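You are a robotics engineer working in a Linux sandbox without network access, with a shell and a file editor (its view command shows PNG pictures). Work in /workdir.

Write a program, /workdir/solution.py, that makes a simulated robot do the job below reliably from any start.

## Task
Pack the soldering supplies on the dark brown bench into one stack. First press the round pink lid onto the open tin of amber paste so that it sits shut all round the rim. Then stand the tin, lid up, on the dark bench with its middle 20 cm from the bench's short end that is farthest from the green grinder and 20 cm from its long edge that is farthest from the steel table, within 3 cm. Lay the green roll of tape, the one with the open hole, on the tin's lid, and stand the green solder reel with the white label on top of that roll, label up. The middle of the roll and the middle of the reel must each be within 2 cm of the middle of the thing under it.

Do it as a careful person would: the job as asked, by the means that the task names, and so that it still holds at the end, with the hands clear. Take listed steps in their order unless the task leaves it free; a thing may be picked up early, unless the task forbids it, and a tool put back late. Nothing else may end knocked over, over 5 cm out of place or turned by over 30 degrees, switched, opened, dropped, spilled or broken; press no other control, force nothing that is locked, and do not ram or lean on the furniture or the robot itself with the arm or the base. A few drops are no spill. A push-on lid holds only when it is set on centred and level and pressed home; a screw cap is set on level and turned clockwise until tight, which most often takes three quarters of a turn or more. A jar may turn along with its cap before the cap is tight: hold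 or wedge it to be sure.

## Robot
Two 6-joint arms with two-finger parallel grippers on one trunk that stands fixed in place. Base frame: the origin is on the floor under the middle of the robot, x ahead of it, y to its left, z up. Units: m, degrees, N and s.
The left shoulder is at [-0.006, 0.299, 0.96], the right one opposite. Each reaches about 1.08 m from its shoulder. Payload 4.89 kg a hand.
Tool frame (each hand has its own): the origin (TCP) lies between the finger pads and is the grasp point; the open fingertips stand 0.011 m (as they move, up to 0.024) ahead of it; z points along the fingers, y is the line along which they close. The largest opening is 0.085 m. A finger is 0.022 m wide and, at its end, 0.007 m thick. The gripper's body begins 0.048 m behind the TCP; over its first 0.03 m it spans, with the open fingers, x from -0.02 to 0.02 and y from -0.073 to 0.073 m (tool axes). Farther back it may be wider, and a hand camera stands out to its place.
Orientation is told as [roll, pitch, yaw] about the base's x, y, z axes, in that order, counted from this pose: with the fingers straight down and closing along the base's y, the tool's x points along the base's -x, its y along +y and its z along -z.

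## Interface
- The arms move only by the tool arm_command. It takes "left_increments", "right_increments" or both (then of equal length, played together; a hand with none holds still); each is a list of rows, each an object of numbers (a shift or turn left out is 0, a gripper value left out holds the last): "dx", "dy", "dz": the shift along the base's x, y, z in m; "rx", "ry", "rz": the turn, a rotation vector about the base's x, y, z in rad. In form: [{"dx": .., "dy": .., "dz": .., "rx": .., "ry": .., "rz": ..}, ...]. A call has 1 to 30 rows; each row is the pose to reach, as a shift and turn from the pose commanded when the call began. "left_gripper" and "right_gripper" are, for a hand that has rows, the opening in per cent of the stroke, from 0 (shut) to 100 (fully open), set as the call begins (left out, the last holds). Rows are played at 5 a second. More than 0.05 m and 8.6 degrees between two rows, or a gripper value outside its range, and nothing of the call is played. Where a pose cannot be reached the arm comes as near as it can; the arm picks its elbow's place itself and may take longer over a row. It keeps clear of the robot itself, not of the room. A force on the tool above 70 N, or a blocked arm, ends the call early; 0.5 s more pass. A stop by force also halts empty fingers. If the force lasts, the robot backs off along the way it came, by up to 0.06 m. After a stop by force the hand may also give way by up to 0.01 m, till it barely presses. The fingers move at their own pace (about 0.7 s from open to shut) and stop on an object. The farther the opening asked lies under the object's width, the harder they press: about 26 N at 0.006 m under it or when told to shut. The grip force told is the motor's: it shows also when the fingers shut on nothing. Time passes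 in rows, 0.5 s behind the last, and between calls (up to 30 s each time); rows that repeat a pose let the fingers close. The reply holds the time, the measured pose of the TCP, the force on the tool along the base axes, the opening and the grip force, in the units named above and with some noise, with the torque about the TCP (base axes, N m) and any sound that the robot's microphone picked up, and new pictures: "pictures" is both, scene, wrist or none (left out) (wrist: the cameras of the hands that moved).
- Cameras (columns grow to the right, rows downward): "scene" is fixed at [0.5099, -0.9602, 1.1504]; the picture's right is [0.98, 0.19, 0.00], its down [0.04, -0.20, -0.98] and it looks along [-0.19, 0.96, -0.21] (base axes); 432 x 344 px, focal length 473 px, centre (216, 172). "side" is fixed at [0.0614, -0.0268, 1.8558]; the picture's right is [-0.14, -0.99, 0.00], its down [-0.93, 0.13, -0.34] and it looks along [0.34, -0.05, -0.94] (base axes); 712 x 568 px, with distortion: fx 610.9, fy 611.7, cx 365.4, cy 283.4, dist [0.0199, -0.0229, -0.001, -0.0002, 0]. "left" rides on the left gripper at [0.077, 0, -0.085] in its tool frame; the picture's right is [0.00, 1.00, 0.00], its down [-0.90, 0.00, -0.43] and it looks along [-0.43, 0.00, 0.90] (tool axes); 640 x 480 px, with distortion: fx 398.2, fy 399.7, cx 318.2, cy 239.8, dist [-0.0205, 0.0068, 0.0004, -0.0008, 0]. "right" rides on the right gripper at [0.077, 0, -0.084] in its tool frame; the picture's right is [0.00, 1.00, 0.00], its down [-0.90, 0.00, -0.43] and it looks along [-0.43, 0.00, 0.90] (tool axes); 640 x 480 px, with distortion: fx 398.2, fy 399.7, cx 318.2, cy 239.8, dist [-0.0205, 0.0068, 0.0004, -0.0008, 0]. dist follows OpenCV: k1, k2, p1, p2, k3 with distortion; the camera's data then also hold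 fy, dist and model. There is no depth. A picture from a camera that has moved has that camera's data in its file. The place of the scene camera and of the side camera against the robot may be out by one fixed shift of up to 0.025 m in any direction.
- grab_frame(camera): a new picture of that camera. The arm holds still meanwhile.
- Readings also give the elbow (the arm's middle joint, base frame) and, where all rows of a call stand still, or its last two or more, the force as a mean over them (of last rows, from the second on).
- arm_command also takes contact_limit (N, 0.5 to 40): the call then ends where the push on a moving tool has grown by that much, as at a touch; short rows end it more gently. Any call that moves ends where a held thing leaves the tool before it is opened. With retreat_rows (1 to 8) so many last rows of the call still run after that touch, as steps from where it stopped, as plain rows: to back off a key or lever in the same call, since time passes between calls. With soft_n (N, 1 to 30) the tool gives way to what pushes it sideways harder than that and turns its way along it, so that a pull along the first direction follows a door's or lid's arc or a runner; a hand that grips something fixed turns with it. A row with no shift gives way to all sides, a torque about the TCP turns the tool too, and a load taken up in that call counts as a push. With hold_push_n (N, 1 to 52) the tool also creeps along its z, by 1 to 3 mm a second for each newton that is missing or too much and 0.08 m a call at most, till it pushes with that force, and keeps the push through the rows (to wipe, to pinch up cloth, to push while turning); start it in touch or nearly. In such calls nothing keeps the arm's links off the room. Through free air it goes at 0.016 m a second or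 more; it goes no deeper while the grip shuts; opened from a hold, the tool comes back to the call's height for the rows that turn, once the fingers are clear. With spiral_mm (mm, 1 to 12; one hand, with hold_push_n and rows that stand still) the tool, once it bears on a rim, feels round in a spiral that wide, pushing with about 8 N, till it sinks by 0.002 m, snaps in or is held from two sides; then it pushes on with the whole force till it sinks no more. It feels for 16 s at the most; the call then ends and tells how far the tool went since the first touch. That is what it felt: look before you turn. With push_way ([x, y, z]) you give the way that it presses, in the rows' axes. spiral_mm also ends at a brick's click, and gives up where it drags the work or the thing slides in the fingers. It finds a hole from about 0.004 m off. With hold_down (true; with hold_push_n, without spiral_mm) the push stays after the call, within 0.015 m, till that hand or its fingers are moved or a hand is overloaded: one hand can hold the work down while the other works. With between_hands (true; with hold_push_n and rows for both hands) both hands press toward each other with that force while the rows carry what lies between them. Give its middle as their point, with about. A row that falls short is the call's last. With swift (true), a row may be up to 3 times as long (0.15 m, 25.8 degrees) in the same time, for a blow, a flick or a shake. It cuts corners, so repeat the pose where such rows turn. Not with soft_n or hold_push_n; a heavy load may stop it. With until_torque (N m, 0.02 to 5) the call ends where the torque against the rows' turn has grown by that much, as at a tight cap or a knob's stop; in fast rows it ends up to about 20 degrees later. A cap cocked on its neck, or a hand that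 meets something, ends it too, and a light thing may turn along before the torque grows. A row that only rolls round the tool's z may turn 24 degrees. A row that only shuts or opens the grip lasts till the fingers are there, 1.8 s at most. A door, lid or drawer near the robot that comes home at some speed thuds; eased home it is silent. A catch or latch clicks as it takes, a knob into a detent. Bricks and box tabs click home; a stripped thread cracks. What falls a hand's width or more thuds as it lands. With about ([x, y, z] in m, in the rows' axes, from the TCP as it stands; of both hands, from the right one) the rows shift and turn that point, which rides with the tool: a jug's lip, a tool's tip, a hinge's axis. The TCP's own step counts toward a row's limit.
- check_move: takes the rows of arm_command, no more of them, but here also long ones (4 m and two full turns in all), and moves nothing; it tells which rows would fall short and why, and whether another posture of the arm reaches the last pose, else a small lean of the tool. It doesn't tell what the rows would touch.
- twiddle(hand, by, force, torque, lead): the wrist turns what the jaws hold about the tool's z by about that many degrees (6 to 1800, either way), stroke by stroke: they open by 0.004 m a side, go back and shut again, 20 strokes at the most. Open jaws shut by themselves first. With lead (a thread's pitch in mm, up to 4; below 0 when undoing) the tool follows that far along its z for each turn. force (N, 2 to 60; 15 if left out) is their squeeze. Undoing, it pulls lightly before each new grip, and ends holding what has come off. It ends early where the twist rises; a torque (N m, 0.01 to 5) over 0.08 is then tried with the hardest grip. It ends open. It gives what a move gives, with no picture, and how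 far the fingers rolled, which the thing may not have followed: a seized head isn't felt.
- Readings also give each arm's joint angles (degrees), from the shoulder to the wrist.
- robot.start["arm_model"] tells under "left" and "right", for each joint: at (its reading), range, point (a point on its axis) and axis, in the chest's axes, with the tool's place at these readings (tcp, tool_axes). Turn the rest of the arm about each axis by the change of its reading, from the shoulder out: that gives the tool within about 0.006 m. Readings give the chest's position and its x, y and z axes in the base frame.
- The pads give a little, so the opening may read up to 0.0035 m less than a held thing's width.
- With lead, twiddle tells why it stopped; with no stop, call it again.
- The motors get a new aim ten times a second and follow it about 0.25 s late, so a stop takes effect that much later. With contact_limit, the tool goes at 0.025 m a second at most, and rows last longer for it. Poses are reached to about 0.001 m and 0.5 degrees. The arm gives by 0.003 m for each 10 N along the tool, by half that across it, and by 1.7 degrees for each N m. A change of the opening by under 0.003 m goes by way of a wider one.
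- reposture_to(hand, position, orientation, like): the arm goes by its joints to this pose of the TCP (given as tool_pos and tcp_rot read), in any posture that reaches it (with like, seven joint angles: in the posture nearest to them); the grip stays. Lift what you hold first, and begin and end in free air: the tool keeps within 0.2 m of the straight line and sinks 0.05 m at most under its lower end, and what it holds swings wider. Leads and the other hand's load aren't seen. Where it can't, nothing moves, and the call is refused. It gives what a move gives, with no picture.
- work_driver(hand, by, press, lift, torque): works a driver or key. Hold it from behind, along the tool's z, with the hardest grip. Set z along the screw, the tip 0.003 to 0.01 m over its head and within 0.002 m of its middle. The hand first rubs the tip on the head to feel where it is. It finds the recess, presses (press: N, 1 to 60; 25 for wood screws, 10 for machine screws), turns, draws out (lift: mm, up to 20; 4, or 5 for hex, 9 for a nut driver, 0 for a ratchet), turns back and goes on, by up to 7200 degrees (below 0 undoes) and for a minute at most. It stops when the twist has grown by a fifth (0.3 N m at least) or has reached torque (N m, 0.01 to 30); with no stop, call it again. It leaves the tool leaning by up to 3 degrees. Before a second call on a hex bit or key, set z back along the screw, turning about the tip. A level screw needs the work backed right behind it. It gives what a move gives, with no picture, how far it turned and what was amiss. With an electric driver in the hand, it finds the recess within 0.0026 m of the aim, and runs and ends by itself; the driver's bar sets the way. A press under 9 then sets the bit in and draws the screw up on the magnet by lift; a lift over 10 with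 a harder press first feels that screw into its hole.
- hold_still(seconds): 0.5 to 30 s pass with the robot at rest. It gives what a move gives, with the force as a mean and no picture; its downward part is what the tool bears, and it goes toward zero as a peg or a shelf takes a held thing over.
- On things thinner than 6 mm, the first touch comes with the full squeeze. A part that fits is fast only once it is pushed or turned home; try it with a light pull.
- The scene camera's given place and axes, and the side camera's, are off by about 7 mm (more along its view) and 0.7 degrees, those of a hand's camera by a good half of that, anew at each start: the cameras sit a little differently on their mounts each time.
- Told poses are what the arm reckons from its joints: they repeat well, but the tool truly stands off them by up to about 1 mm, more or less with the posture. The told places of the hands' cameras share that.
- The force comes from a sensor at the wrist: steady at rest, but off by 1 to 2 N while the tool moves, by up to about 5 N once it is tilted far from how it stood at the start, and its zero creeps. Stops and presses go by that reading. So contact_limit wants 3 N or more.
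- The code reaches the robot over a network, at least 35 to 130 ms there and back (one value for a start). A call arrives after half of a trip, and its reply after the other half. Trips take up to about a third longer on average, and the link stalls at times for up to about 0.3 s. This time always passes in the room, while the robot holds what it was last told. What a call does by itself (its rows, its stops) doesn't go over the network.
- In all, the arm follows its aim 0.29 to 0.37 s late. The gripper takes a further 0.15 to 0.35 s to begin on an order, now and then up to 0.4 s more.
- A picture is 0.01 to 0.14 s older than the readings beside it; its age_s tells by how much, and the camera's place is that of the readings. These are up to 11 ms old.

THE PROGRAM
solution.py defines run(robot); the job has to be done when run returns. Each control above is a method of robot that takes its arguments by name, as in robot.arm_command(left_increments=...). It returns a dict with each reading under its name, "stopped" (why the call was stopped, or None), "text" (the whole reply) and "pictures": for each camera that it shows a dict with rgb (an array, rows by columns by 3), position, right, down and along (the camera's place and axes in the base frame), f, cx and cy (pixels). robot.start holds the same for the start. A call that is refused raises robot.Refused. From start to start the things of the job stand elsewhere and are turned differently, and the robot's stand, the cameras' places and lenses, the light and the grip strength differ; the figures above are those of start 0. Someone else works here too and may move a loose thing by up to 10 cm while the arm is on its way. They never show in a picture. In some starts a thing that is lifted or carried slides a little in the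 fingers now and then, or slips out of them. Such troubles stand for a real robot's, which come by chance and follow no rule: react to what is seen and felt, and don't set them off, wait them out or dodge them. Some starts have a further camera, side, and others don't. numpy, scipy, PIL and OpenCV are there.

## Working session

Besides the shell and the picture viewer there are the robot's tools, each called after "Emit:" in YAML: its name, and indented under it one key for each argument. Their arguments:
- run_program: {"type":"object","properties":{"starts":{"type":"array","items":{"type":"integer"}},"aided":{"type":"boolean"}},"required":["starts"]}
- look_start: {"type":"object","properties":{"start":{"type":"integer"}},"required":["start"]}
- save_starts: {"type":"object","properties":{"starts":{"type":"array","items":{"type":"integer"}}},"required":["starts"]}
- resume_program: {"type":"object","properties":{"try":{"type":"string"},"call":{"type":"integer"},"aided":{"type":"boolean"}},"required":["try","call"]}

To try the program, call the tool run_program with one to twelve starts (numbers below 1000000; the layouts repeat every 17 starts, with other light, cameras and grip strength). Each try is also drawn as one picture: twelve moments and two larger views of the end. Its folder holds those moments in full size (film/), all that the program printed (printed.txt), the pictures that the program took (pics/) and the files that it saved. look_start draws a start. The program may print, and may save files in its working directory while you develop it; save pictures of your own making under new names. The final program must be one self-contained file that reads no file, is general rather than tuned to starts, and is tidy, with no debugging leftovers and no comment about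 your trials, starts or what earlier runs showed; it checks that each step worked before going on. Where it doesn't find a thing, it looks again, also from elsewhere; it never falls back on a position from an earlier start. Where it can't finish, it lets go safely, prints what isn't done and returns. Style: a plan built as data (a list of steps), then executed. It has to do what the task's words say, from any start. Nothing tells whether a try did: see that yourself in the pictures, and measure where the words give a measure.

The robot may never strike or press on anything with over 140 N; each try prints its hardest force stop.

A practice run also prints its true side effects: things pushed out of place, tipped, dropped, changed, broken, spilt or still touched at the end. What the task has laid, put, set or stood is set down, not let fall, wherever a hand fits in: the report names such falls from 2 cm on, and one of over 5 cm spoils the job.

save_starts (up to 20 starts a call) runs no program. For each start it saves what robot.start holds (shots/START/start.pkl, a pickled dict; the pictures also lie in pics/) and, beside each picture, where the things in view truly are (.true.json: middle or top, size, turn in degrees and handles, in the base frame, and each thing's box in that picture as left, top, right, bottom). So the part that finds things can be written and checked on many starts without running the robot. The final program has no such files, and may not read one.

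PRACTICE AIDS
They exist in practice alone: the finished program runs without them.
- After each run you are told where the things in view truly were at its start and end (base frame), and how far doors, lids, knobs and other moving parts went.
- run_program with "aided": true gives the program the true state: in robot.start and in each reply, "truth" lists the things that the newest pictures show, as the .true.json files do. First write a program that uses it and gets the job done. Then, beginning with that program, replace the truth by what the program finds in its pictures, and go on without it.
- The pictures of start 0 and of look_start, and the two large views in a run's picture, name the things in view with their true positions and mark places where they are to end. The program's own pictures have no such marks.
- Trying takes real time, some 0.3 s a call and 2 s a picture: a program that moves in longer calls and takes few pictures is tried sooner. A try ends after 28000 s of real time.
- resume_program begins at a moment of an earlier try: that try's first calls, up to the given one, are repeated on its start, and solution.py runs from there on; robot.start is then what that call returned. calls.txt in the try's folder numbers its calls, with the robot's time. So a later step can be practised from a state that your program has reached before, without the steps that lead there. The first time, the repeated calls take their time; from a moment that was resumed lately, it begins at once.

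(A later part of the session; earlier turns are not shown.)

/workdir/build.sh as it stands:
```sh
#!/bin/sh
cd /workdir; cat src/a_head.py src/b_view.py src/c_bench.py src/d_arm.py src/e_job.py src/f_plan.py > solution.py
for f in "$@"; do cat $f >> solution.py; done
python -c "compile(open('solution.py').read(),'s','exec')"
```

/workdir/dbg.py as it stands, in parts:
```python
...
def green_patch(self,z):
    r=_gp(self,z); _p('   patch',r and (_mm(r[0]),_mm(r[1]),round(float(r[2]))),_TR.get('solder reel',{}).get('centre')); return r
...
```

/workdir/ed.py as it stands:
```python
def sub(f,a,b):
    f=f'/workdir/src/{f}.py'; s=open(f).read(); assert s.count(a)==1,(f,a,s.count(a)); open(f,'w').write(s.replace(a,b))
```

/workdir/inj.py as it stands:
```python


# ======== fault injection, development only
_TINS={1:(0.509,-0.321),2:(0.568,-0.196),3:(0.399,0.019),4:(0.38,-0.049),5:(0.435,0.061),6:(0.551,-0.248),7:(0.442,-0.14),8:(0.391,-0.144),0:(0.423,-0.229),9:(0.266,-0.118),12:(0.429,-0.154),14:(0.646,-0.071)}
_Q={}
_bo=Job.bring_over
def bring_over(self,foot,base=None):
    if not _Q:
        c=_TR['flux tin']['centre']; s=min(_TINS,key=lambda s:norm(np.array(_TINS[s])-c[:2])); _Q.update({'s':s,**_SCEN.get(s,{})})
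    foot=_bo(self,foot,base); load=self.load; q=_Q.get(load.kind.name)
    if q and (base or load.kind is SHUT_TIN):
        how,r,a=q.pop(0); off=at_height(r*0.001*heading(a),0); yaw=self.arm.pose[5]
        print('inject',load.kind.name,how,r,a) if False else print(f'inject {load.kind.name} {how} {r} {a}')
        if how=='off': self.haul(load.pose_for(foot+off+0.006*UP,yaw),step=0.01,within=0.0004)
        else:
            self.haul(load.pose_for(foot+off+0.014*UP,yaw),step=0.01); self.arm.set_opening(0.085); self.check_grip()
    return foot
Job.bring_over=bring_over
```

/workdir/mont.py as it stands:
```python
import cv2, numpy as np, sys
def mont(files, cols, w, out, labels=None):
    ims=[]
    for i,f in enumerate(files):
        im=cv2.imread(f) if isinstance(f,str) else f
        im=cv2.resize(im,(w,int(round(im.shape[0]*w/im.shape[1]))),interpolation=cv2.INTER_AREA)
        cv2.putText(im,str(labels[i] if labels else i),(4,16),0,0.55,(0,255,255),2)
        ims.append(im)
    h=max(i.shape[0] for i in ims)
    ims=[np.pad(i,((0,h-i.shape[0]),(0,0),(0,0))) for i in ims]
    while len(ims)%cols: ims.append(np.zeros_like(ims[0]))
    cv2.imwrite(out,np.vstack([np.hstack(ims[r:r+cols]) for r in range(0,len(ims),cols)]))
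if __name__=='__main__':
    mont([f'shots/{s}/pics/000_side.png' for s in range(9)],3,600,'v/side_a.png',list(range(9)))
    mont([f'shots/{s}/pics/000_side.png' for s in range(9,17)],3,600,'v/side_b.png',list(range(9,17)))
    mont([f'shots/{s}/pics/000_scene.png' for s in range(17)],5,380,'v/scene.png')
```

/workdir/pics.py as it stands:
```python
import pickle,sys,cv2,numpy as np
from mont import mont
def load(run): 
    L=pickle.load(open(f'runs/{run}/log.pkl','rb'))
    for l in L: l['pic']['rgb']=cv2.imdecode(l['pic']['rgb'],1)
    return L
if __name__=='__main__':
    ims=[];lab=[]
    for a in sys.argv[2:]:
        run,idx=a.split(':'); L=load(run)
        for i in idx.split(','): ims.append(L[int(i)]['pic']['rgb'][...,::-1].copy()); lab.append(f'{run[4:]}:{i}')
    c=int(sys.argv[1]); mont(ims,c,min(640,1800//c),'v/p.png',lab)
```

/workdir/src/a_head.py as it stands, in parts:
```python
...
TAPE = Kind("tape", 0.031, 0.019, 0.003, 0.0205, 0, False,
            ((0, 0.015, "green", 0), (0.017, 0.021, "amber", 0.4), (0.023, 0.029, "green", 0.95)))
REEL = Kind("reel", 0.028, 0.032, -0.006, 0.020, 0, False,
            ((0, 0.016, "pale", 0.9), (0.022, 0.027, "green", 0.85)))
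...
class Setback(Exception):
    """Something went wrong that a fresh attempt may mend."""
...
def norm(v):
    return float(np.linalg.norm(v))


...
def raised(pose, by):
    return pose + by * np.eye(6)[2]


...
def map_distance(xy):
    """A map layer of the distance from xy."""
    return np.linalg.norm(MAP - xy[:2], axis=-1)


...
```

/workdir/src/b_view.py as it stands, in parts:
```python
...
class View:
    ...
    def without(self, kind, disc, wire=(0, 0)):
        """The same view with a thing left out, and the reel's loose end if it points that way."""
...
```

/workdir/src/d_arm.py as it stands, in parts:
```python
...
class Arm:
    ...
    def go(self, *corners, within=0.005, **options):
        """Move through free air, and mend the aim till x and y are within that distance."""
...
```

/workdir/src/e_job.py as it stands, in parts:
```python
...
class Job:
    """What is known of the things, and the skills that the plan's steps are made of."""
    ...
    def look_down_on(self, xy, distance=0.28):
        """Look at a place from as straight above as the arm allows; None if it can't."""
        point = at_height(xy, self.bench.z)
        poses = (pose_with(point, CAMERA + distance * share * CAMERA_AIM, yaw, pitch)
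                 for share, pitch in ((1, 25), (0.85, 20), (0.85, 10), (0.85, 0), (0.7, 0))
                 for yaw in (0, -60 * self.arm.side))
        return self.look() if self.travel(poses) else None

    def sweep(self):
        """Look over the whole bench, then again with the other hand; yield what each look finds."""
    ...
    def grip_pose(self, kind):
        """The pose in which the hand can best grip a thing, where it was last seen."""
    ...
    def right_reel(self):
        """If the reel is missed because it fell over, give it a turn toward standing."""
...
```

View /workdir/runs/019_start4/film.png

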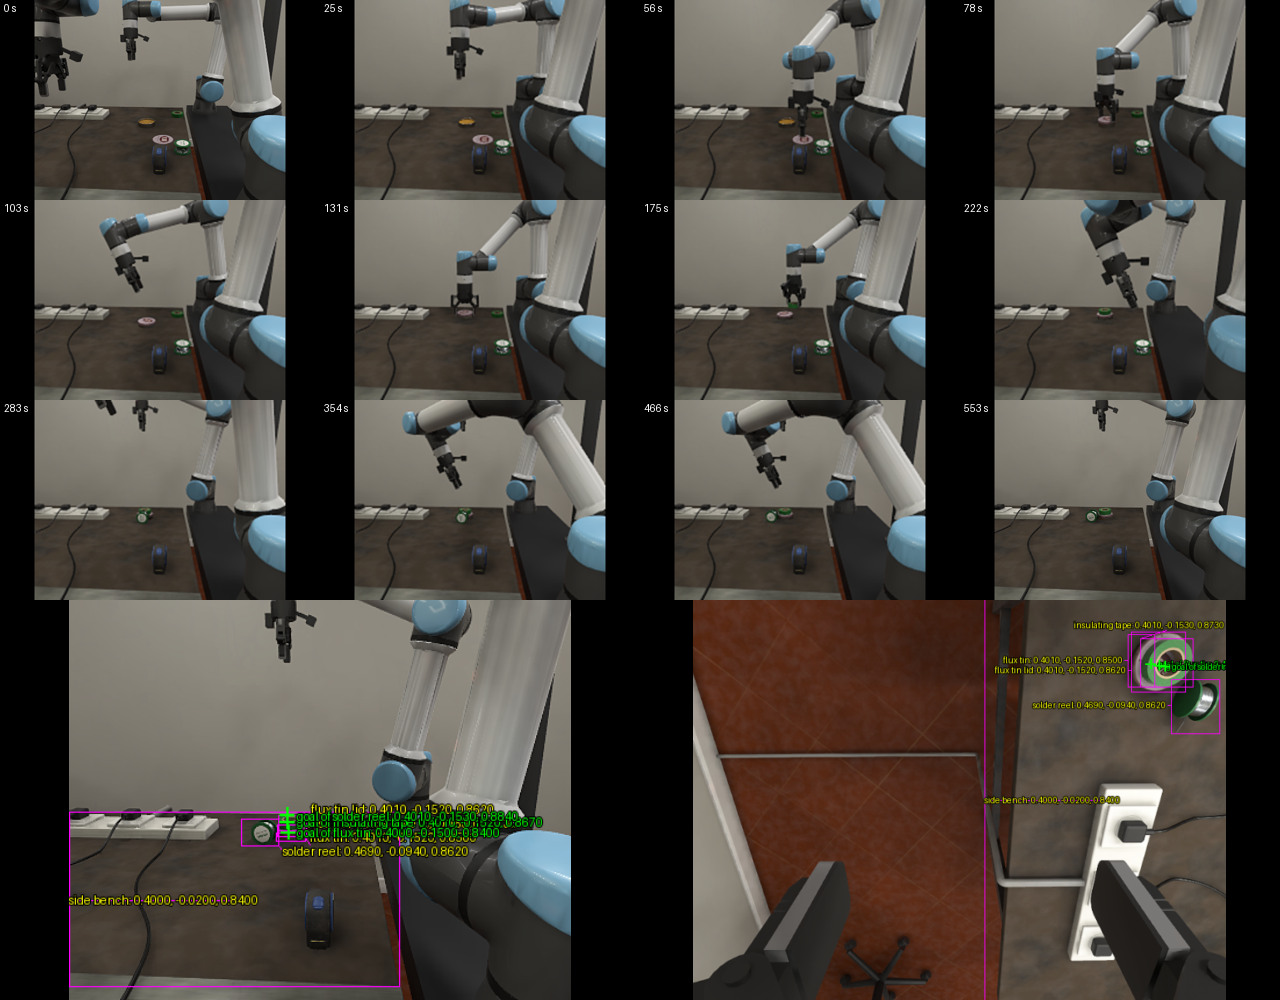

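```bash
cd /workdir && n=$(grep -n 'inject' runs/019_start3/trace.txt | head -1 | cut -d: -f1); tail -n +$n runs/019_start3/trace.txt | cut -c1-200 | head -125 | grep -v '^  pic XX'
```

```text
## inject reel drop 38 0
    t 242.7 4 {} [0.4411, -0.1484, 0.9272, 0.4, 1.4, 60.1] F [-0.4, 0.6, -2.6] w 0.055 19.2  
    t 244.6 4 {'right_gripper': 99.99999999999999} [0.441, -0.1485, 0.9271, 0.3, 1.4, 60.1] F [-0.3, 0.3, -0.2] w 0.085 0.1  
## Setback: the reel slipped out of the fingers
    t 246.1 4 {} [0.4408, -0.1475, 0.9471, 0.3, 1.4, 60.1] F [0.0, 0.0, -0.8] w 0.085 0.1  
    t 247.4 3 {} [0.4421, -0.1464, 1.0272, 0.3, 1.4, 60.1] F [0.4, 0.4, -0.6] w 0.085 0.0  
    t 250.1 10 {} [0.4325, -0.1503, 1.0099, -0.2, 24.6, -0.2] F [-0.4, 1.1, -0.2] w 0.085 0.1  
  pic 38 right [0.432, -0.15, 1.01, -0.2, 24.6, -0.2]
   saw {'tape': ([400.4, -151.3, 883.3], 0, [0.4, -0.3, 0.3])} bench 0.8393 1.0
    t 253.3 7 {} [0.4486, -0.2003, 1.28, 0.2, 25.0, -0.1] F [-0.7, 1.5, -0.9] w 0.085 0.0  
  pic 39 right [0.449, -0.2, 1.28, 0.2, 25.0, -0.1]
   saw {'tape': ([399.9, -152.7, 887.7], 0, [-0.1, -1.7, 4.7])} bench 0.8393 1.1
   patch ([517.0, -154.0], 56.0, 90) [0.53, -0.165, 0.855]
    t 256.9 7 {} [0.5492, -0.1538, 1.0101, 0.0, 25.5, -0.1] F [-0.5, 1.6, -0.4] w 0.085 0.1  
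  pic 40 right [0.549, -0.154, 1.01, 0.0, 25.5, -0.1]
   saw {'tape': ([400.2, -151.3, 882.6], 0, [0.2, -0.3, -0.4])} bench 0.8393 1.2
   patch ([521.0, -152.0], 54.0, 180) [0.53, -0.165, 0.855]
    t 259.1 1 {} [0.5533, -0.1517, 1.0086, 0.1, 24.8, 0.4] F [0.0, 1.1, -0.5] w 0.085 0.1  
  pic 41 right [0.553, -0.152, 1.009, 0.1, 24.8, 0.4]
   saw {'tape': ([400.1, -151.1, 882.6], 0, [0.1, -0.1, -0.4])} bench 0.8393 1.2
   patch ([521.0, -152.0], 54.0, 180) [0.53, -0.165, 0.855]
## turn over upturned reel
   [521.0, -152.0] [np.int64(-45), np.int64(-50), np.int64(-40)] 40 (0, -35) [ 0.51503807 -0.8571673 ]
    t 263.1 4 {'right_gripper': 91.76470588235293} [0.5532, -0.1516, 1.0088, 0.1, 24.8, 0.4] F [-0.4, 1.2, -0.2] w 0.0784 0.2  
    t 265.3 8 {} [0.5205, -0.1524, 0.93, -0.5, 39.9, -45.6] F [-0.4, 1.3, -0.8] w 0.0784 0.1  
straddle ['upturned reel', 0.8693]
    t 268.8 14 {'contact_limit': 4.0} [0.5208, -0.1525, 0.8768, -0.4, 39.8, -45.5] F [-0.3, 0.7, -0.7] w 0.0784 0.0  
    t 271.1 8 {'contact_limit': 4.0} [0.5211, -0.1525, 0.8695, -0.4, 39.8, -45.5] F [-0.6, 1.2, -0.6] w 0.0784 0.0  
    t 273.0 4 {'right_gripper': 55.29411764705882} [0.5212, -0.1525, 0.8695, -0.4, 39.8, -45.5] F [-0.7, 1.6, -1.0] w 0.0554 19.5  
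    t 274.5 4 {} [0.5204, -0.1526, 0.8815, -0.4, 39.8, -45.5] F [-0.2, 1.7, -3.8] w 0.0554 19.9  
   route foot heights [78, 78, 78, 78, 78, 78, 78, 78, 40, 40, 40]
    t 281.2 27 {} [0.5201, 0.0085, 0.9001, 0.2, -34.9, -45.0] F [-0.9, 0.6, -1.5] w 0.0554 20.2  
touch_down [0.8713]
    t 286.9 30 {'contact_limit': 4.0} [0.521, 0.0085, 0.877, 0.1, -34.8, -45.0] F [-1.2, 0.3, -1.8] w 0.0554 20.1 stopped in row 26 (right hand): the force on the tool change 
let_go []
    t 288.8 4 {'right_gripper': 83.99999999999999} [0.521, 0.0085, 0.877, 0.1, -34.8, -45.0] F [-1.2, 0.5, 1.4] w 0.0718 0.1  
    t 290.5 5 {} [0.5123, 0.0158, 0.8941, 0.1, -34.8, -45.0] F [-0.8, 0.3, 0.4] w 0.0718 0.1  
    t 291.8 3 {} [0.4795, 0.0488, 0.9592, 0.1, -34.9, -45.0] F [-1.0, 0.5, 1.2] w 0.0718 0.1  
    t 293.7 4 {'right_gripper': 99.99999999999999} [0.4796, 0.0488, 0.9592, 0.1, -34.8, -45.0] F [-1.0, 0.5, 1.0] w 0.085 0.1  
## Step: stand the reel on the tape
locate ['reel']
    t 296.9 11 {} [0.5516, 0.0091, 1.0101, 0.4, 25.2, 0.3] F [-0.9, 1.2, -0.4] w 0.085 0.0  
  pic 42 right [0.552, 0.009, 1.01, 0.4, 25.2, 0.3]
   saw {'tape': ([400.2, -151.6, 883.4], 0, [0.2, -0.6, 0.4])} bench 0.8393 0.9
    t 299.4 4 {} [0.5494, 0.0101, 1.1497, -0.3, 24.5, 0.0] F [-0.3, 1.3, -0.5] w 0.085 0.0  
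  pic 43 right [0.549, 0.01, 1.15, -0.3, 24.5, 0.0]
   saw {'tape': ([400.1, -151.4, 884.1], 0, [0.1, -0.4, 1.1])} bench 0.8393 0.7
    t 302.1 6 {} [0.4497, -0.1999, 1.2797, 0.2, 25.0, 0.1] F [-0.2, 1.4, -0.5] w 0.085 0.1  
  pic 44 right [0.45, -0.2, 1.28, 0.2, 25.0, 0.1]
   saw {'tape': ([400.9, -152.8, 887.6], 0, [0.9, -1.8, 4.6])} bench 0.8393 0.7
    cannot right [0.649, -0.2, 1.28, 0.0, 25.0, 0.0]
    cannot right [0.635, -0.175, 1.28, 0.0, 25.0, 60.0]
    t 304.7 5 {} [0.6189, -0.1999, 1.1987, -0.3, 20.2, 0.0] F [-0.4, 1.0, -0.2] w 0.085 0.0  
  pic 45 right [0.619, -0.2, 1.199, -0.3, 20.2, 0.0]
   saw {'tape': ([401.5, -151.7, 883.4], 0, [1.5, -0.7, 0.4])} bench 0.8393 1.0
    cannot right [0.649, 0.12, 1.28, 0.0, 25.0, 0.0]
    cannot right [0.635, 0.145, 1.28, 0.0, 25.0, 60.0]
    cannot right [0.619, 0.12, 1.199, 0.0, 20.0, 0.0]
    cannot right [0.619, 0.119, 1.199, 0.0, 20.0, 60.0]
    t 308.6 8 {} [0.5565, 0.121, 1.1931, 0.0, 10.0, -0.3] F [0.1, 1.0, 0.1] w 0.085 0.1  
  pic 46 right [0.556, 0.121, 1.193, 0.0, 10.0, -0.3]
   saw {'tape': ([402.1, -150.4, 885.8], 0, [2.1, 0.6, 2.8])} bench 0.8393 0.9
    cannot right [0.449, 0.12, 1.28, 0.0, 25.0, 0.0]
    cannot right [0.435, 0.145, 1.28, 0.0, 25.0, 60.0]
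    t 311.3 4 {} [0.4195, 0.1183, 1.1976, 0.2, 20.2, 0.1] F [0.1, 1.0, -0.3] w 0.085 0.0  
  pic 47 right [0.42, 0.118, 1.198, 0.2, 20.2, 0.1]
   saw {'tape': ([400.8, -150.0, 885.8], 0, [0.8, 1.0, 2.8])} bench 0.8393 1.1
change_arms []
    t 315.9 13 {} [0.4492, -0.4496, 1.3003, -0.1, 0.0, 0.2] F [0.2, 0.5, 0.0] w 0.085 0.1  
    t 317.9 6 {} [0.4485, 0.2005, 1.2801, 0.2, 24.9, -0.1] F [1.0, 0.9, 0.8] w 0.085 0.0  
  pic 48 left [0.448, 0.2, 1.28, 0.2, 24.9, -0.1]
   saw {'tape': ([401.3, -145.9, 894.1], 0, [1.3, 5.1, 11.1])} bench 0.8393 1.0
    cannot left [0.649, 0.2, 1.28, 0.0, 25.0, 0.0]
    cannot left [0.635, 0.175, 1.28, 0.0, 25.0, -60.0]
    t 320.8 5 {} [0.6194, 0.1997, 1.1988, -0.2, 20.2, 0.3] F [1.1, 0.3, 0.5] w 0.085 0.1  
  pic 49 left [0.619, 0.2, 1.199, -0.2, 20.2, 0.3]
   saw {} bench 0.8393 1.2
    cannot left [0.649, -0.12, 1.28, 0.0, 25.0, 0.0]
    cannot left [0.635, -0.145, 1.28, 0.0, 25.0, -60.0]
    cannot left [0.619, -0.12, 1.199, 0.0, 20.0, 0.0]
    cannot left [0.619, -0.119, 1.199, 0.0, 20.0, -60.0]
    t 324.9 8 {} [0.5563, -0.1197, 1.1921, 0.0, 9.8, -0.2] F [0.9, 0.2, 0.8] w 0.085 0.1  
  pic 50 left [0.556, -0.12, 1.192, 0.0, 9.8, -0.2]
   saw {'tape': ([402.8, -148.6, 887.1], 0, [2.8, 2.4, 4.1])} bench 0.8393 0.8
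    cannot left [0.449, -0.12, 1.28, 0.0, 25.0, 0.0]
    cannot left [0.435, -0.145, 1.28, 0.0, 25.0, -60.0]
    t 327.4 4 {} [0.4187, -0.12, 1.1987, -0.1, 20.0, -0.3] F [1.7, 0.2, 0.5] w 0.085 0.1  
  pic 51 left [0.419, -0.12, 1.199, -0.1, 20.0, -0.3]
   saw {'tape': ([403.5, -149.5, 888.1], 0, [3.5, 1.5, 5.1])} bench 0.8393 0.6
change_arms []
    t 331.5 13 {} [0.4503, 0.4503, 1.2995, 0.2, 0.1, 0.3] F [0.4, -0.5, 1.1] w 0.085 0.2  
## Setback: the reel is nowhere to be seen
    t 334.3 10 {} [0.4317, -0.1506, 1.0095, -0.5, 25.1, -0.2] F [-0.4, 0.9, -0.3] w 0.085 0.1  
  pic 52 right [0.432, -0.151, 1.01, -0.5, 25.1, -0.2]
   saw {'tape': ([400.5, -151.1, 883.6], 0, [0.5, -0.1, 0.6])} bench 0.8393 0.6
    t 337.1 7 {} [0.4495, -0.2002, 1.2803, 0.2, 24.5, -0.1] F [-0.3, 1.2, -0.2] w 0.085 0.2  
  pic 53 right [0.45, -0.2, 1.28, 0.2, 24.5, -0.1]
   saw {'tape': ([400.2, -152.3, 888.0], 0, [0.2, -1.3, 5.0])} bench 0.8393 0.6
   patch ([513.7, -19.2], 23.8, 76) [0.526, -0.001, 0.884]
    t 340.4 8 {} [0.5462, -0.0193, 1.0097, 0.3, 25.3, 0.2] F [-0.6, 0.7, 0.0] w 0.085 0.0  
  pic 54 right [0.546, -0.019, 1.01, 0.3, 25.3, 0.2]
   saw {'tape': ([400.1, -151.5, 882.4], 0, [0.1, -0.5, -0.6])} bench 0.8393 0.6
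   patch ([527.5, 1.5], 33.9, 135) [0.526, -0.001, 0.884]
    t 342.1 1 {} [0.5592, 0.0016, 1.0096, -0.2, 25.2, -0.1] F [-0.6, 0.8, -0.2] w 0.085 0.1  
  pic 55 right [0.559, 0.002, 1.01, -0.2, 25.2, -0.1]
   saw {'tape': ([400.1, -151.8, 883.1], 0, [0.1, -0.8, 0.1])} bench 0.8393 0.8
   patch ([528.0, 1.0], 32.5, 135) [0.526, -0.001, 0.884]
    t 345.6 9 {} [0.4905, 0.0388, 0.9866, 0.2, -10.4, -45.0] F [-0.2, -0.1, 0.7] w 0.085 0.0  
  pic 56 right [0.49, 0.039, 0.987, 0.2, -10.4, -45.0]
## turn over lying reel
   [528.0, 1.0] [np.float64(45.00000762939453)] 0 (-45, 0) [ 0.51503807 -0.8571673 ]
    t 348.0 4 {'right_gripper': 63.529411764705884} [0.4906, 0.0389, 0.9865, 0.2, -10.4, -44.9] F [0.1, 0.3, 0.4] w 0.0542 0.1  
    t 351.5 14 {} [0.5278, 0.0009, 0.941, 0.0, 0.0, 44.7] F [0.1, 0.0, 1.0] w 0.0542 0.1  
straddle ['lying reel', 0.8813]
    t 354.8 13 {'contact_limit': 4.0} [0.528, 0.0009, 0.8894, 0.0, 0.0, 44.7] F [-0.4, 0.3, 0.3] w 0.0542 0.0  
    t 357.2 9 {'contact_limit': 4.0} [0.5282, 0.0011, 0.8816, 0.0, 0.0, 44.7] F [0.0, 0.3, 0.5] w 0.0542 0.1  
    t 359.3 4 {'right_gripper': 27.05882352941176} [0.528, 0.001, 0.8825, 0.3, -0.2, 44.7] F [-0.4, 2.5, 3.1] w 0.0324 20.9  
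    t 360.8 4 {} [0.5275, 0.0004, 0.893, 0.0, 0.0, 44.7] F [-0.2, 0.6, -2.8] w 0.032 19.9  
   route foot heights [78, 78, 78, 78, 78, 78, 40, 40, 40]
    t 366.1 21 {} [0.4121, 0.095, 0.9131, -36.6, 0.4, 44.9] F [-1.4, 0.9, 0.7] w 0.023 0.0 stopped in row 21 (right hand): the held thing left the tool 
let_go []
    t 367.8 5 {} [0.4041, 0.1036, 0.9297, -36.5, 0.3, 44.9] F [-0.9, 0.4, 0.8] w 0.023 0.0  
    t 369.0 3 {} [0.3701, 0.137, 0.994, -36.5, 0.3, 44.9] F [-1.0, 0.2, 0.9] w 0.023 0.1  
    t 371.3 4 {'right_gripper': 99.99999999999999} [0.3708, 0.1368, 0.994, -36.5, 0.3, 44.9] F [-1.5, 0.4, 1.3] w 0.085 0.1  
## Setback: the lying reel slipped out of the fingers
```

```bash
cd /workdir && n=$(grep -n 'inject' runs/019_start3/trace.txt | head -1 | cut -d: -f1); tail -n +$((n+125)) runs/019_start3/trace.txt | cut -c1-200 | head -30; python pics.py 4 019_start3:41,55,56,59 019_start4:46,47,53,60; grep -A22 'turn over lying' runs/019_start[126]/trace.txt | grep -E 'route|stopped|  t ' | cut -c1-200 | sed 's/runs.019_//;s/.trace.txt//' | awk '/route/{c=4} c-->0'
```

```text
## Step: stand the reel on the tape
locate ['reel']
    t 374.2 9 {} [0.4377, 0.1013, 1.0109, 0.3, 24.9, -0.2] F [-0.4, 1.7, 0.0] w 0.085 0.1  
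  pic 57 right [0.438, 0.101, 1.011, 0.3, 24.9, -0.2]
   saw {} bench 0.8393 0.8
    t 376.6 4 {} [0.4373, 0.0999, 1.1485, -0.1, 25.0, 0.1] F [-0.2, 1.3, -0.7] w 0.085 0.0  
  pic 58 right [0.437, 0.1, 1.148, -0.1, 25.0, 0.1]
   saw {'tape': ([400.1, -151.0, 885.2], 0, [0.1, -0.0, 2.2])} bench 0.8393 1.0
    t 380.0 8 {} [0.4486, -0.1998, 1.2805, 0.1, 25.1, 0.1] F [-0.6, 1.3, -0.6] w 0.085 0.1  
  pic 59 right [0.449, -0.2, 1.28, 0.1, 25.1, 0.1]
   saw {'tape': ([400.7, -153.0, 888.4], 0, [0.7, -2.0, 5.4]), 'reel': ([384.0, 25.5, 914.5], 0, [4.5, -21.6, 9.5])} bench 0.8393 0.7
    t 383.2 8 {} [0.4159, 0.0256, 1.0094, -0.2, 25.2, 0.1] F [-0.3, 1.0, -0.4] w 0.085 0.1  
  pic 60 right [0.416, 0.026, 1.009, -0.2, 25.2, 0.1]
   saw {'tape': ([400.6, -151.2, 883.6], 0, [0.6, -0.2, 0.6])} bench 0.8393 1.0
locate ['tape']
    t 385.9 4 {} [0.4323, -0.1514, 1.0096, 0.2, 24.8, -0.2] F [-0.6, 0.8, -0.6] w 0.085 0.1  
  pic 61 right [0.432, -0.151, 1.01, 0.2, 24.8, -0.2]
   saw {'tape': ([400.5, -151.6, 883.5], 0, [0.5, -0.6, 0.5])} bench 0.8393 0.7
pick_up ['reel']
    t 388.5 4 {'right_gripper': 84.70588235294119} [0.4321, -0.1513, 1.0096, 0.1, 24.8, -0.2] F [-0.6, 1.0, -0.7] w 0.0725 0.1  
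    t 391.8 12 {} [0.384, 0.0258, 1.0085, -0.2, 0.0, 80.1] F [0.0, 0.5, -0.5] w 0.0725 0.0  
  pic 62 right [0.384, 0.026, 1.008, -0.2, 0.0, 80.1]
   saw {} bench 0.8393 0.8
## Setback: the reel is not where it was
    t 394.3 4 {'right_gripper': 99.99999999999999} [0.3839, 0.0257, 1.0084, -0.2, -0.1, 80.0] F [0.0, 0.0, 0.1] w 0.085 0.1  
    t 397.5 12 {} [0.4324, -0.1509, 1.0105, 0.4, 24.9, 0.2] F [-0.2, 1.5, -0.5] w 0.085 0.1  
  pic 63 right [0.432, -0.151, 1.01, 0.4, 24.9, 0.2]
   saw {'tape': ([400.7, -151.5, 883.4], 0, [0.7, -0.5, 0.4])} bench 0.8393 0.9
## Step: stand the reel on the tape
locate ['reel']
start1-   route foot heights [78, 78, 78, 78, 78, 78, 78, 40, 40]
start1-    t 265.8 21 {} [0.4219, 0.0083, 0.9129, 45.1, -0.2, 10.2] F [0.5, -1.6, -6.3] w 0.03 29.3  
start1-    t 272.5 30 {'contact_limit': 4.0} [0.4222, 0.0083, 0.8831, 45.0, -0.2, 10.2] F [0.0, -1.8, -7.0] w 0.03 29.3  
start1-    t 274.4 30 {'contact_limit': 4.0} [0.4222, 0.0086, 0.8807, 45.0, -0.1, 10.2] F [-0.5, -1.3, -6.5] w 0.03 29.7 stopped in row 7 (right hand): the force on the tool changed
start2-   route foot heights [78, 78, 78, 78, 78, 78, 40, 40, 40]
start2-    t 378.0 21 {} [0.5186, 0.097, 0.9119, -45.2, 0.0, 35.1] F [0.8, 1.3, -2.6] w 0.0316 17.9  
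start2-    t 384.8 30 {'contact_limit': 4.0} [0.5175, 0.0963, 0.8813, -45.1, 0.1, 35.1] F [0.8, 1.1, -2.1] w 0.0316 17.5  
start2-    t 386.8 30 {'contact_limit': 4.0} [0.5191, 0.0973, 0.8797, -45.1, 0.1, 35.1] F [0.7, 1.4, -2.4] w 0.0316 17.3 stopped in row 7 (right hand): the force on the tool changed
start6-   route foot heights [78, 78, 78, 78, 78, 78, 40, 40, 40]
start6-    t 383.1 21 {} [0.5297, -0.0376, 0.912, 45.1, -0.1, -90.0] F [-1.9, -0.5, -1.0] w 0.0301 15.1  
start6-    t 389.9 30 {'contact_limit': 4.0} [0.5307, -0.0383, 0.882, 45.0, -0.1, -90.1] F [-1.8, -0.1, -0.9] w 0.0301 14.8  
start6-    t 391.7 30 {'contact_limit': 4.0} [0.5291, -0.0371, 0.8799, 45.0, -0.1, -90.0] F [-1.9, -0.6, -1.1] w 0.0301 15.5 stopped in row 6 (right hand): the force on the tool cha
```

View /workdir/v/p.png

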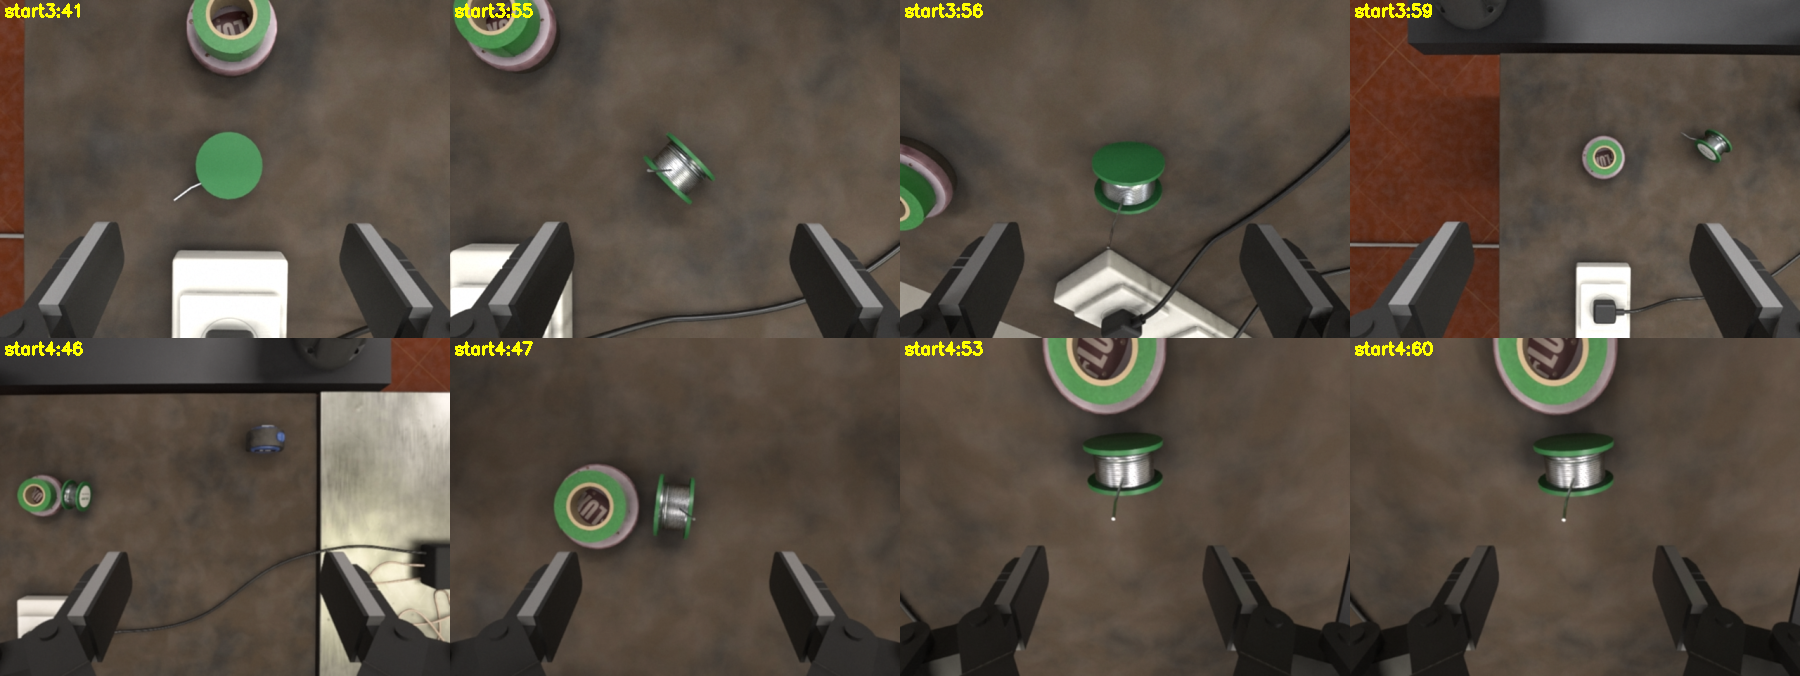

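```bash
cd /workdir && python - <<'E'
from ed import sub
sub('e_job','''    def locate(self, kind):
        """Look closely at a thing where it was last seen, and search for it if it is gone."""
        for distance in (0.28, 0.42) if self.places[kind] else ():
            if kind in (self.look_down_on(self.places[kind].xy, distance) or ()):
                break
        else:
            if not any(kind in found for found in self.sweep()):
                self.places[kind] = None
                raise Setback(f"the {kind.name} is nowhere to be seen")
''','''    def seen_in_place(self, kind):
        """Whether a look down on the thing's last known place shows it, from near or higher up."""
        return bool(self.places[kind]) and any(
            kind in (self.look_down_on(self.places[kind].xy, distance) or ())
            for distance in (0.28, 0.42))

    def locate(self, kind):
        """Look closely at a thing where it was last seen, and search for it if it is gone."""
        if not self.seen_in_place(kind) and not any(
                kind in found and self.seen_in_place(kind) for found in self.sweep()):
            self.places[kind] = None
            if kind is REEL:
                self.right_reel()
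            raise Setback(f"the {kind.name} was not found upright")
''')
sub('e_job','''        if not seen or norm(seen.xy - expected.xy) > 0.01:
            raise Setback(f"the {kind.name} is not where it was")
        grip = self.grip_pose(kind)
        arm.go(raised(grip, 0.09), raised(grip, 0.03), step=0.02, within=0.0008)
''','''        if not seen or norm(seen.top - expected.top) > 0.015:
            raise Setback(f"the {kind.name} is not where it was")
        grip = self.grip_pose(kind)
        arm.go(raised(grip, 0.09))
        arm.go(raised(grip, 0.03), step=0.005, within=0.0008, contact_limit=10)
''')
sub('e_job','''        """If the reel is missed because it fell over, give it a turn toward standing."""
        def patch():
            view = self.view.without(replace(TAPE, radius=0.035), self.places[TAPE])
            return view.green_patch(self.bench.z + 0.035)

        if self.places[REEL] or not self.places[TAPE]:
            return
''','''        """If the reel is missed because it fell over, give it a turn toward standing."""
        def patch():
            view = self.view.without(replace(TAPE, radius=0.035), self.places[TAPE])
            return view.green_patch(self.bench.z + 0.035)

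        if not self.places[TAPE]:
            return
''')
sub('e_job','''            self.look_down_on(seen[0])
            if self.places[REEL] or not (seen := patch()):
                return
        xy, width, axis = seen
''','''            found = self.look_down_on(seen[0])
            if found is None or REEL in found or not (seen := patch()):
                return
        xy, width, axis = seen
        self.places[REEL] = None
        self.bench.clutter[map_distance(xy) < 0.045] = False
''')
sub('f_plan','''# After a setback: set a held thing down in safety, clear the hand, and see to what has fallen.
RECOVERY = [Job.carry_clear, Job.put_on_bench, Job.let_go, Job.inspect_stack, Job.right_reel]''',
'''# After a setback: set a held thing down in safety, clear the hand, and see what still stands.
RECOVERY = [Job.carry_clear, Job.put_on_bench, Job.let_go, Job.inspect_stack]''')
sub('b_view','abs(middle[2] - top[2]) > 0.06','abs(middle[2] - top[2]) > 0.04')
E
cat > scen.py <<'E'
_SCEN={3:{'reel':[('drop',38,0)]},4:{'reel':[('drop',42,90)]},5:{'reel':[('drop',40,270)]},
 8:{'reel':[('drop',34,45)]},9:{'reel':[('drop',45,200)]},12:{'reel':[('drop',50,130)]},14:{'reel':[('drop',37,310)]},0:{'reel':[('drop',31,20)]}}
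E
./build.sh dbg.py inj.py scen.py
```

```text
(no output)
```

Emit:
run_program:
  starts: [3,4,5,8,9,12,14,0]
  aided: true

```text
start 3: the program ran to its end; ended at 380 s after 320 calls; force stops 0; side effects: none; picture: runs/020_start3/film.png
truly, at the start (base frame, m): flux tin middle [0.399, 0.019, 0.85], turned 96.0 degrees; side bench top [0.4, -0.02, 0.84], turned 90.0 degrees; insulating tape middle [0.255, -0.031, 0.849], turned -14.0 degrees; flux tin lid middle [0.3, 0.087, 0.842], turned 90.0 degrees; solder reel middle [0.448, 0.208, 0.856], turned 90.0 degrees; power supply plug middle [0.67, -0.15, 0.88], turned -180.0 degrees; soldering station plug middle [0.81, -0.15, 0.88], turned 180.0 degrees; power supply cord middle [0.587, 0.227, 0.852]; grinder plug middle [0.95, -0.15, 0.88], turned -180.0 degrees; tape measure middle [0.3, 0.267, 0.873], turned 90.0 degrees; soldering station cord middle [0.802, 0.378, 0.854]
truly, at the end (base frame, m): flux tin middle [0.404, -0.15, 0.85], turned 170.0 degrees; side bench top [0.4, -0.02, 0.84], turned 90.0 degrees; insulating tape middle [0.404, -0.148, 0.873], turned 106.0 degrees; flux tin lid middle [0.404, -0.15, 0.862], turned -86.0 degrees; solder reel middle [0.4, -0.159, 0.899], turned -114.0 degrees
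inject reel drop 38 0
Setback: the reel slipped out of the fingers
turn over lying reel
Setback: the reel was not found upright
The stack is done.

start 4: the program ran to its end; ended at 492 s after 420 calls; force stops 0; side effects: none; picture: runs/020_start4/film.png
truly, at the start (base frame, m): flux tin middle [0.38, -0.049, 0.85], turned 113.0 degrees; side bench top [0.4, -0.02, 0.84], turned 90.0 degrees; insulating tape middle [0.238, -0.185, 0.849], turned 157.0 degrees; flux tin lid middle [0.3, 0.095, 0.842], turned 90.0 degrees; solder reel middle [0.231, 0.196, 0.856], turned 90.0 degrees; power supply cord middle [0.587, 0.227, 0.852]; soldering station cord middle [0.802, 0.378, 0.854]; power supply plug middle [0.67, -0.15, 0.88], turned -180.0 degrees; tape measure middle [0.3, 0.275, 0.873], turned 90.0 degrees; soldering station plug middle [0.81, -0.15, 0.88], turned 180.0 degrees; grinder cord middle [0.98, 0.006, 0.857]
truly, at the end (base frame, m): flux tin middle [0.399, -0.152, 0.85], turned -152.0 degrees; side bench top [0.4, -0.02, 0.84], turned 90.0 degrees; insulating tape middle [0.4, -0.151, 0.873], turned 38.0 degrees; flux tin lid middle [0.399, -0.152, 0.862], turned -85.0 degrees; solder reel middle [0.397, -0.163, 0.899], turned -100.0 degrees
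inject reel drop 42 90
Setback: the reel slipped out of the fingers
turn over upturned reel
Setback: the reel was not found upright
turn over lying reel
Setback: the reel was not found upright
The stack is done.

start 5: the program ran to its end; ended at 428 s after 342 calls; force stops 0; side effects: none; picture: runs/020_start5/film.png
truly, at the start (base frame, m): flux tin middle [0.435, 0.061, 0.85], turned 172.0 degrees; side bench top [0.4, -0.02, 0.84], turned 90.0 degrees; insulating tape middle [0.322, -0.048, 0.849], turned 77.0 degrees; flux tin lid middle [0.264, 0.13, 0.842], turned 90.0 degrees; solder reel middle [0.332, 0.08, 0.856], turned 90.0 degrees; power supply plug middle [0.67, -0.15, 0.88], turned -180.0 degrees; power supply cord middle [0.587, 0.227, 0.852]; soldering station plug middle [0.81, -0.15, 0.88], turned 180.0 degrees; soldering station cord middle [0.802, 0.378, 0.854]; tape measure middle [0.264, 0.31, 0.873], turned 90.0 degrees; cap of the green capped pen middle [0.962, 0.427, 1.0], turned 11.0 degrees
truly, at the end (base frame, m): flux tin middle [0.401, -0.148, 0.85], turned -123.0 degrees; side bench top [0.4, -0.02, 0.84], turned 90.0 degrees; insulating tape middle [0.402, -0.148, 0.873], turned 137.0 degrees; flux tin lid middle [0.401, -0.148, 0.862], turned -81.0 degrees; solder reel middle [0.402, -0.136, 0.899], turned 92.0 degrees
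Setback: the tape slipped out of the fingers
Setback: the tape slipped out of the fingers
inject reel drop 40 270
Setback: the reel slipped out of the fingers
Setback: the tape hangs askew in the fingers
The stack is done.

start 8: the program ran to its end; ended at 398 s after 351 calls; force stops 0; side effects: none; picture: runs/020_start8/film.png
truly, at the start (base frame, m): flux tin middle [0.391, -0.144, 0.85], turned 9.0 degrees; side bench top [0.4, -0.07, 0.84], turned 90.0 degrees; insulating tape middle [0.292, -0.22, 0.849], turned -31.0 degrees; flux tin lid middle [0.3, -0.071, 0.842], turned 90.0 degrees; solder reel middle [0.448, 0.031, 0.856], turned 90.0 degrees; tape measure middle [0.3, 0.109, 0.873], turned 90.0 degrees; power supply cord middle [0.587, 0.177, 0.852]; power supply plug middle [0.67, -0.2, 0.88], turned -180.0 degrees; soldering station plug middle [0.81, -0.2, 0.88], turned -180.0 degrees
truly, at the end (base frame, m): flux tin middle [0.401, -0.199, 0.85], turned 174.0 degrees; side bench top [0.4, -0.07, 0.84], turned 90.0 degrees; insulating tape middle [0.401, -0.199, 0.873], turned -158.0 degrees; flux tin lid middle [0.401, -0.199, 0.862], turned 10.0 degrees; solder reel middle [0.406, -0.188, 0.899], turned 68.0 degrees
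Setback: the shut tin slipped out of the fingers
inject reel drop 34 45
Setback: the reel slipped out of the fingers
turn over lying reel
Setback: the reel was not found upright
The stack is done.

start 9: the program ran to its end; ended at 475 s after 420 calls; force stops 0; side effects: none; picture: runs/020_start9/film.png
truly, at the start (base frame, m): flux tin middle [0.266, -0.118, 0.85], turned 62.0 degrees; side bench top [0.4, -0.02, 0.84], turned 90.0 degrees; insulating tape middle [0.473, -0.261, 0.849], turned 141.0 degrees; flux tin lid middle [0.3, -0.004, 0.842], turned 90.0 degrees; solder reel middle [0.368, 0.222, 0.856], turned 90.0 degrees; power supply cord middle [0.587, 0.227, 0.852]; power supply plug middle [0.67, -0.15, 0.88], turned -180.0 degrees; soldering station plug middle [0.81, -0.15, 0.88], turned -180.0 degrees; tape measure middle [0.3, 0.176, 0.873], turned 90.0 degrees; soldering station cord middle [0.802, 0.378, 0.854]; grinder cord middle [0.98, 0.007, 0.857]
truly, at the end (base frame, m): flux tin middle [0.403, -0.149, 0.85], turned -178.0 degrees; side bench top [0.4, -0.02, 0.84], turned 90.0 degrees; insulating tape middle [0.403, -0.149, 0.873], turned 125.0 degrees; flux tin lid middle [0.403, -0.149, 0.862], turned -100.0 degrees; solder reel middle [0.4, -0.161, 0.899], turned -100.0 degrees
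Setback: the tape is not between the fingers
inject reel drop 45 200
Setback: the reel slipped out of the fingers
turn over upturned reel
Setback: the reel was not found upright
turn over lying reel
Setback: the reel was not found upright
The stack is done.

start 12: the program ran to its end; ended at 457 s after 408 calls; force stops 0; side effects: none; picture: runs/020_start12/film.png
truly, at the start (base frame, m): flux tin middle [0.429, -0.154, 0.85], turned 166.0 degrees; side bench top [0.4, -0.02, 0.84], turned 90.0 degrees; insulating tape middle [0.42, -0.279, 0.849], turned -101.0 degrees; flux tin lid middle [0.3, -0.025, 0.842], turned 90.0 degrees; solder reel middle [0.422, 0.172, 0.856], turned 90.0 degrees; power supply cord middle [0.587, 0.227, 0.852]; power supply plug middle [0.67, -0.15, 0.88], turned -180.0 degrees; tape measure middle [0.3, 0.155, 0.873], turned 90.0 degrees; soldering station plug middle [0.81, -0.15, 0.88], turned -180.0 degrees; soldering station cord middle [0.802, 0.378, 0.854]
truly, at the end (base frame, m): flux tin middle [0.399, -0.151, 0.85], turned 165.0 degrees; side bench top [0.4, -0.02, 0.84], turned 90.0 degrees; insulating tape middle [0.399, -0.151, 0.873], turned -172.0 degrees; flux tin lid middle [0.399, -0.151, 0.862], turned -180.0 degrees; solder reel middle [0.39, -0.161, 0.899], turned -131.0 degrees
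inject reel drop 50 130
Setback: the reel slipped out of the fingers
turn over upturned reel
Setback: the reel was not found upright
turn over lying reel
Setback: the reel was not found upright
The stack is done.

start 14: the program ran to its end; ended at 582 s after 510 calls; force stops 0; side effects: none; picture: runs/020_start14/film.png
truly, at the start (base frame, m): flux tin middle [0.646, -0.071, 0.85], turned 17.0 degrees; side bench top [0.6, 0.08, 0.84], turned 90.0 degrees; insulating tape middle [0.512, -0.172, 0.849], turned -137.0 degrees; flux tin lid middle [0.5, 0.044, 0.842], turned 90.0 degrees; solder reel middle [0.638, 0.183, 0.856], turned 90.0 degrees; tape measure middle [0.5, 0.224, 0.873], turned 90.0 degrees; power supply cord middle [0.787, 0.327, 0.852]; power supply plug middle [0.87, -0.05, 0.88], turned -180.0 degrees
truly, at the end (base frame, m): flux tin middle [0.599, -0.049, 0.85], turned 6.0 degrees; side bench top [0.6, 0.08, 0.84], turned 90.0 degrees; insulating tape middle [0.599, -0.05, 0.873], turned 105.0 degrees; flux tin lid middle [0.599, -0.049, 0.862], turned -161.0 degrees; solder reel middle [0.588, -0.056, 0.899], turned -145.0 degrees
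Setback: the tape is not between the fingers
Setback: the tape slipped out of the fingers
inject reel drop 37 310
Setback: the reel slipped out of the fingers
turn over upturned reel
Setback: the reel was not found upright
Setback: the hand cannot get a view of the stack
turn over lying reel
Setback: the reel was not found upright
The stack is done.

start 0: the program ran to its end; ended at 506 s after 451 calls; force stops 0; side effects: none; picture: runs/020_start0/film.png
truly, at the start (base frame, m): flux tin middle [0.423, -0.229, 0.85], turned 147.0 degrees; side bench top [0.4, -0.02, 0.84], turned 90.0 degrees; insulating tape middle [0.262, -0.266, 0.849], turned 57.0 degrees; flux tin lid middle [0.3, -0.03, 0.842], turned 90.0 degrees; solder reel middle [0.443, 0.195, 0.856], turned 90.0 degrees; tape measure middle [0.3, 0.15, 0.873], turned 90.0 degrees; power supply cord middle [0.587, 0.227, 0.852]; power supply plug middle [0.67, -0.15, 0.88], turned -180.0 degrees; soldering station plug middle [0.81, -0.15, 0.88], turned 180.0 degrees
truly, at the end (base frame, m): flux tin middle [0.399, -0.149, 0.85], turned 77.0 degrees; side bench top [0.4, -0.02, 0.84], turned 90.0 degrees; insulating tape middle [0.399, -0.147, 0.873], turned -68.0 degrees; flux tin lid middle [0.399, -0.149, 0.862], turned 110.0 degrees; solder reel middle [0.389, -0.152, 0.899], turned -150.0 degrees
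Setback: the tape is not between the fingers
Setback: the reel slipped out of the fingers
inject reel drop 31 20
Setback: the reel slipped out of the fingers
turn over upturned reel
Setback: the reel was not found upright
turn over lying reel
Setback: the reel was not found upright
The stack is done.
```

```bash
cd /workdir && grep -B22 -A12 'cannot get a view' runs/020_start14/trace.txt | cut -c1-180; for s in 3 4 8 9 12 14 0; do grep -A40 '## turn over' runs/020_start$s/trace.txt | grep -E 'route' | head -3; done
```

```text
   route foot heights [40, 40, 40, 40, 40, 40, 40, 40, 40, 40, 40, 40, 40, 40, 40, 40]
    t 393.1 28 {} [0.6199, 0.1177, 0.9001, 0.0, -35.0, -85.2] F [1.3, -1.3, -2.6] w 0.0552 19.9  
touch_down [0.8713]
    t 399.2 30 {'contact_limit': 4.0} [0.6204, 0.1181, 0.8764, -0.1, -35.0, -85.2] F [0.9, -1.6, -1.6] w 0.0552 20.2 stopped in row 27 (right hand): the force on the tool change 
let_go []
    t 401.1 4 {'right_gripper': 83.76470588235294} [0.6204, 0.1181, 0.8764, -0.1, -35.0, -85.2] F [1.3, -1.3, 0.6] w 0.0716 0.0  
    t 402.9 5 {} [0.6191, 0.1293, 0.8927, -0.1, -35.0, -85.2] F [1.2, -1.6, -0.3] w 0.0716 0.0  
    t 404.1 3 {} [0.6169, 0.15, 0.9234, 0.1, -34.8, -85.2] F [1.1, -1.0, -0.2] w 0.0716 0.0  ['right hand out of reach, approached as far as the arm can: row 2 (row 2: joint 3 at i
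    t 406.1 4 {'right_gripper': 99.99999999999999} [0.6168, 0.1497, 0.9234, 0.0, -34.9, -85.2] F [0.9, -1.0, -0.3] w 0.0853 0.1  
## Setback: the reel was not found upright
    t 407.3 4 {} [0.6148, 0.1518, 0.9268, 0.3, -34.7, -85.2] F [1.1, -1.3, -0.1] w 0.0853 0.1  ['right hand out of reach, approached as far as the arm can: row 2 (row 2: joint 3 at
    t 408.3 3 {} [0.6144, 0.1524, 0.9297, 0.4, -34.6, -85.2] F [1.0, -1.3, -0.5] w 0.0853 0.1  ['right hand out of reach, approached as far as the arm can: row 1 (row 1: joint 3 at
    cannot right [0.631, -0.051, 1.01, 0.0, 25.0, 0.0]
    cannot right [0.615, -0.024, 1.01, 0.0, 25.0, 60.0]
    cannot right [0.62, -0.051, 0.97, 0.0, 20.0, 0.0]
    cannot right [0.609, -0.033, 0.97, 0.0, 20.0, 60.0]
    cannot right [0.597, -0.051, 0.972, 0.0, 10.0, 0.0]
    cannot right [0.598, -0.053, 0.972, 0.0, 10.0, 60.0]
    cannot right [0.574, -0.051, 0.969, 0.0, 0.0, 0.0]
    cannot right [0.586, -0.073, 0.969, 0.0, 0.0, 60.0]
    cannot right [0.592, -0.051, 0.949, 0.0, 0.0, 0.0]
    cannot right [0.595, -0.057, 0.949, 0.0, 0.0, 60.0]
## Setback: the hand cannot get a view of the stack
## Step: stand the reel on the tape
    cannot right [0.62, 0.12, 0.854, 0.0, 0.0, -60.0]
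change_arms []
    t 410.4 17 {} [0.6137, 0.1509, 0.9386, 0.6, -34.4, -85.2] F [1.6, -0.3, -0.7] w 0.0853 0.1  ['right hand out of reach, approached as far as the arm can: row 1 (row 1: joint 3 a
    t 414.9 17 {} [0.4496, -0.4493, 1.3002, 0.1, -0.2, 0.1] F [-0.9, -0.1, -0.6] w 0.0853 0.1  
calibrate ['reel']
locate ['reel']
    t 418.6 11 {} [0.6514, 0.1195, 1.0095, 0.1, 24.7, -0.1] F [0.1, 0.9, -0.3] w 0.0853 0.1  
  pic 60 left [0.651, 0.12, 1.01, 0.1, 24.7, -0.1]
   saw {'tape': ([599.3, -50.8, 882.5], 0, [0.3, -0.8, -0.5])} bench 0.8393 0.9
    t 421.3 4 {} [0.6508, 0.1207, 1.1504, -0.1, 25.0, -0.2] F [0.2, 0.6, -0.5] w 0.0853 0.0  
  pic 61 left [0.651, 0.121, 1.15, -0.1, 25.0, -0.2]
   route foot heights [51, 51, 51, 40, 40, 40, 40, 40, 40, 40, 40]
   route foot heights [40, 40, 40, 40, 40]
   route foot heights [40, 40, 40]
   route foot heights [40, 40, 40, 40, 40, 40, 40, 40]
   route foot heights [40, 53, 53, 53, 53, 53, 53, 40, 40, 40, 40, 40, 40]
   route foot heights [40, 40, 40, 40, 40, 40, 40]
   route foot heights [40, 40, 40, 40, 40, 40, 40]
   route foot heights [40, 40, 40, 40, 40, 40, 40]
   route foot heights [40, 40, 40, 40, 40, 40, 40, 40, 40, 40, 40, 40, 40, 40, 40, 40]
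   route foot heights [40, 40, 40, 40, 40, 40, 40]
   route foot heights [40, 40, 40, 40, 40, 40, 40, 40, 40, 40, 40, 40]
   route foot heights [40, 40, 40]
```

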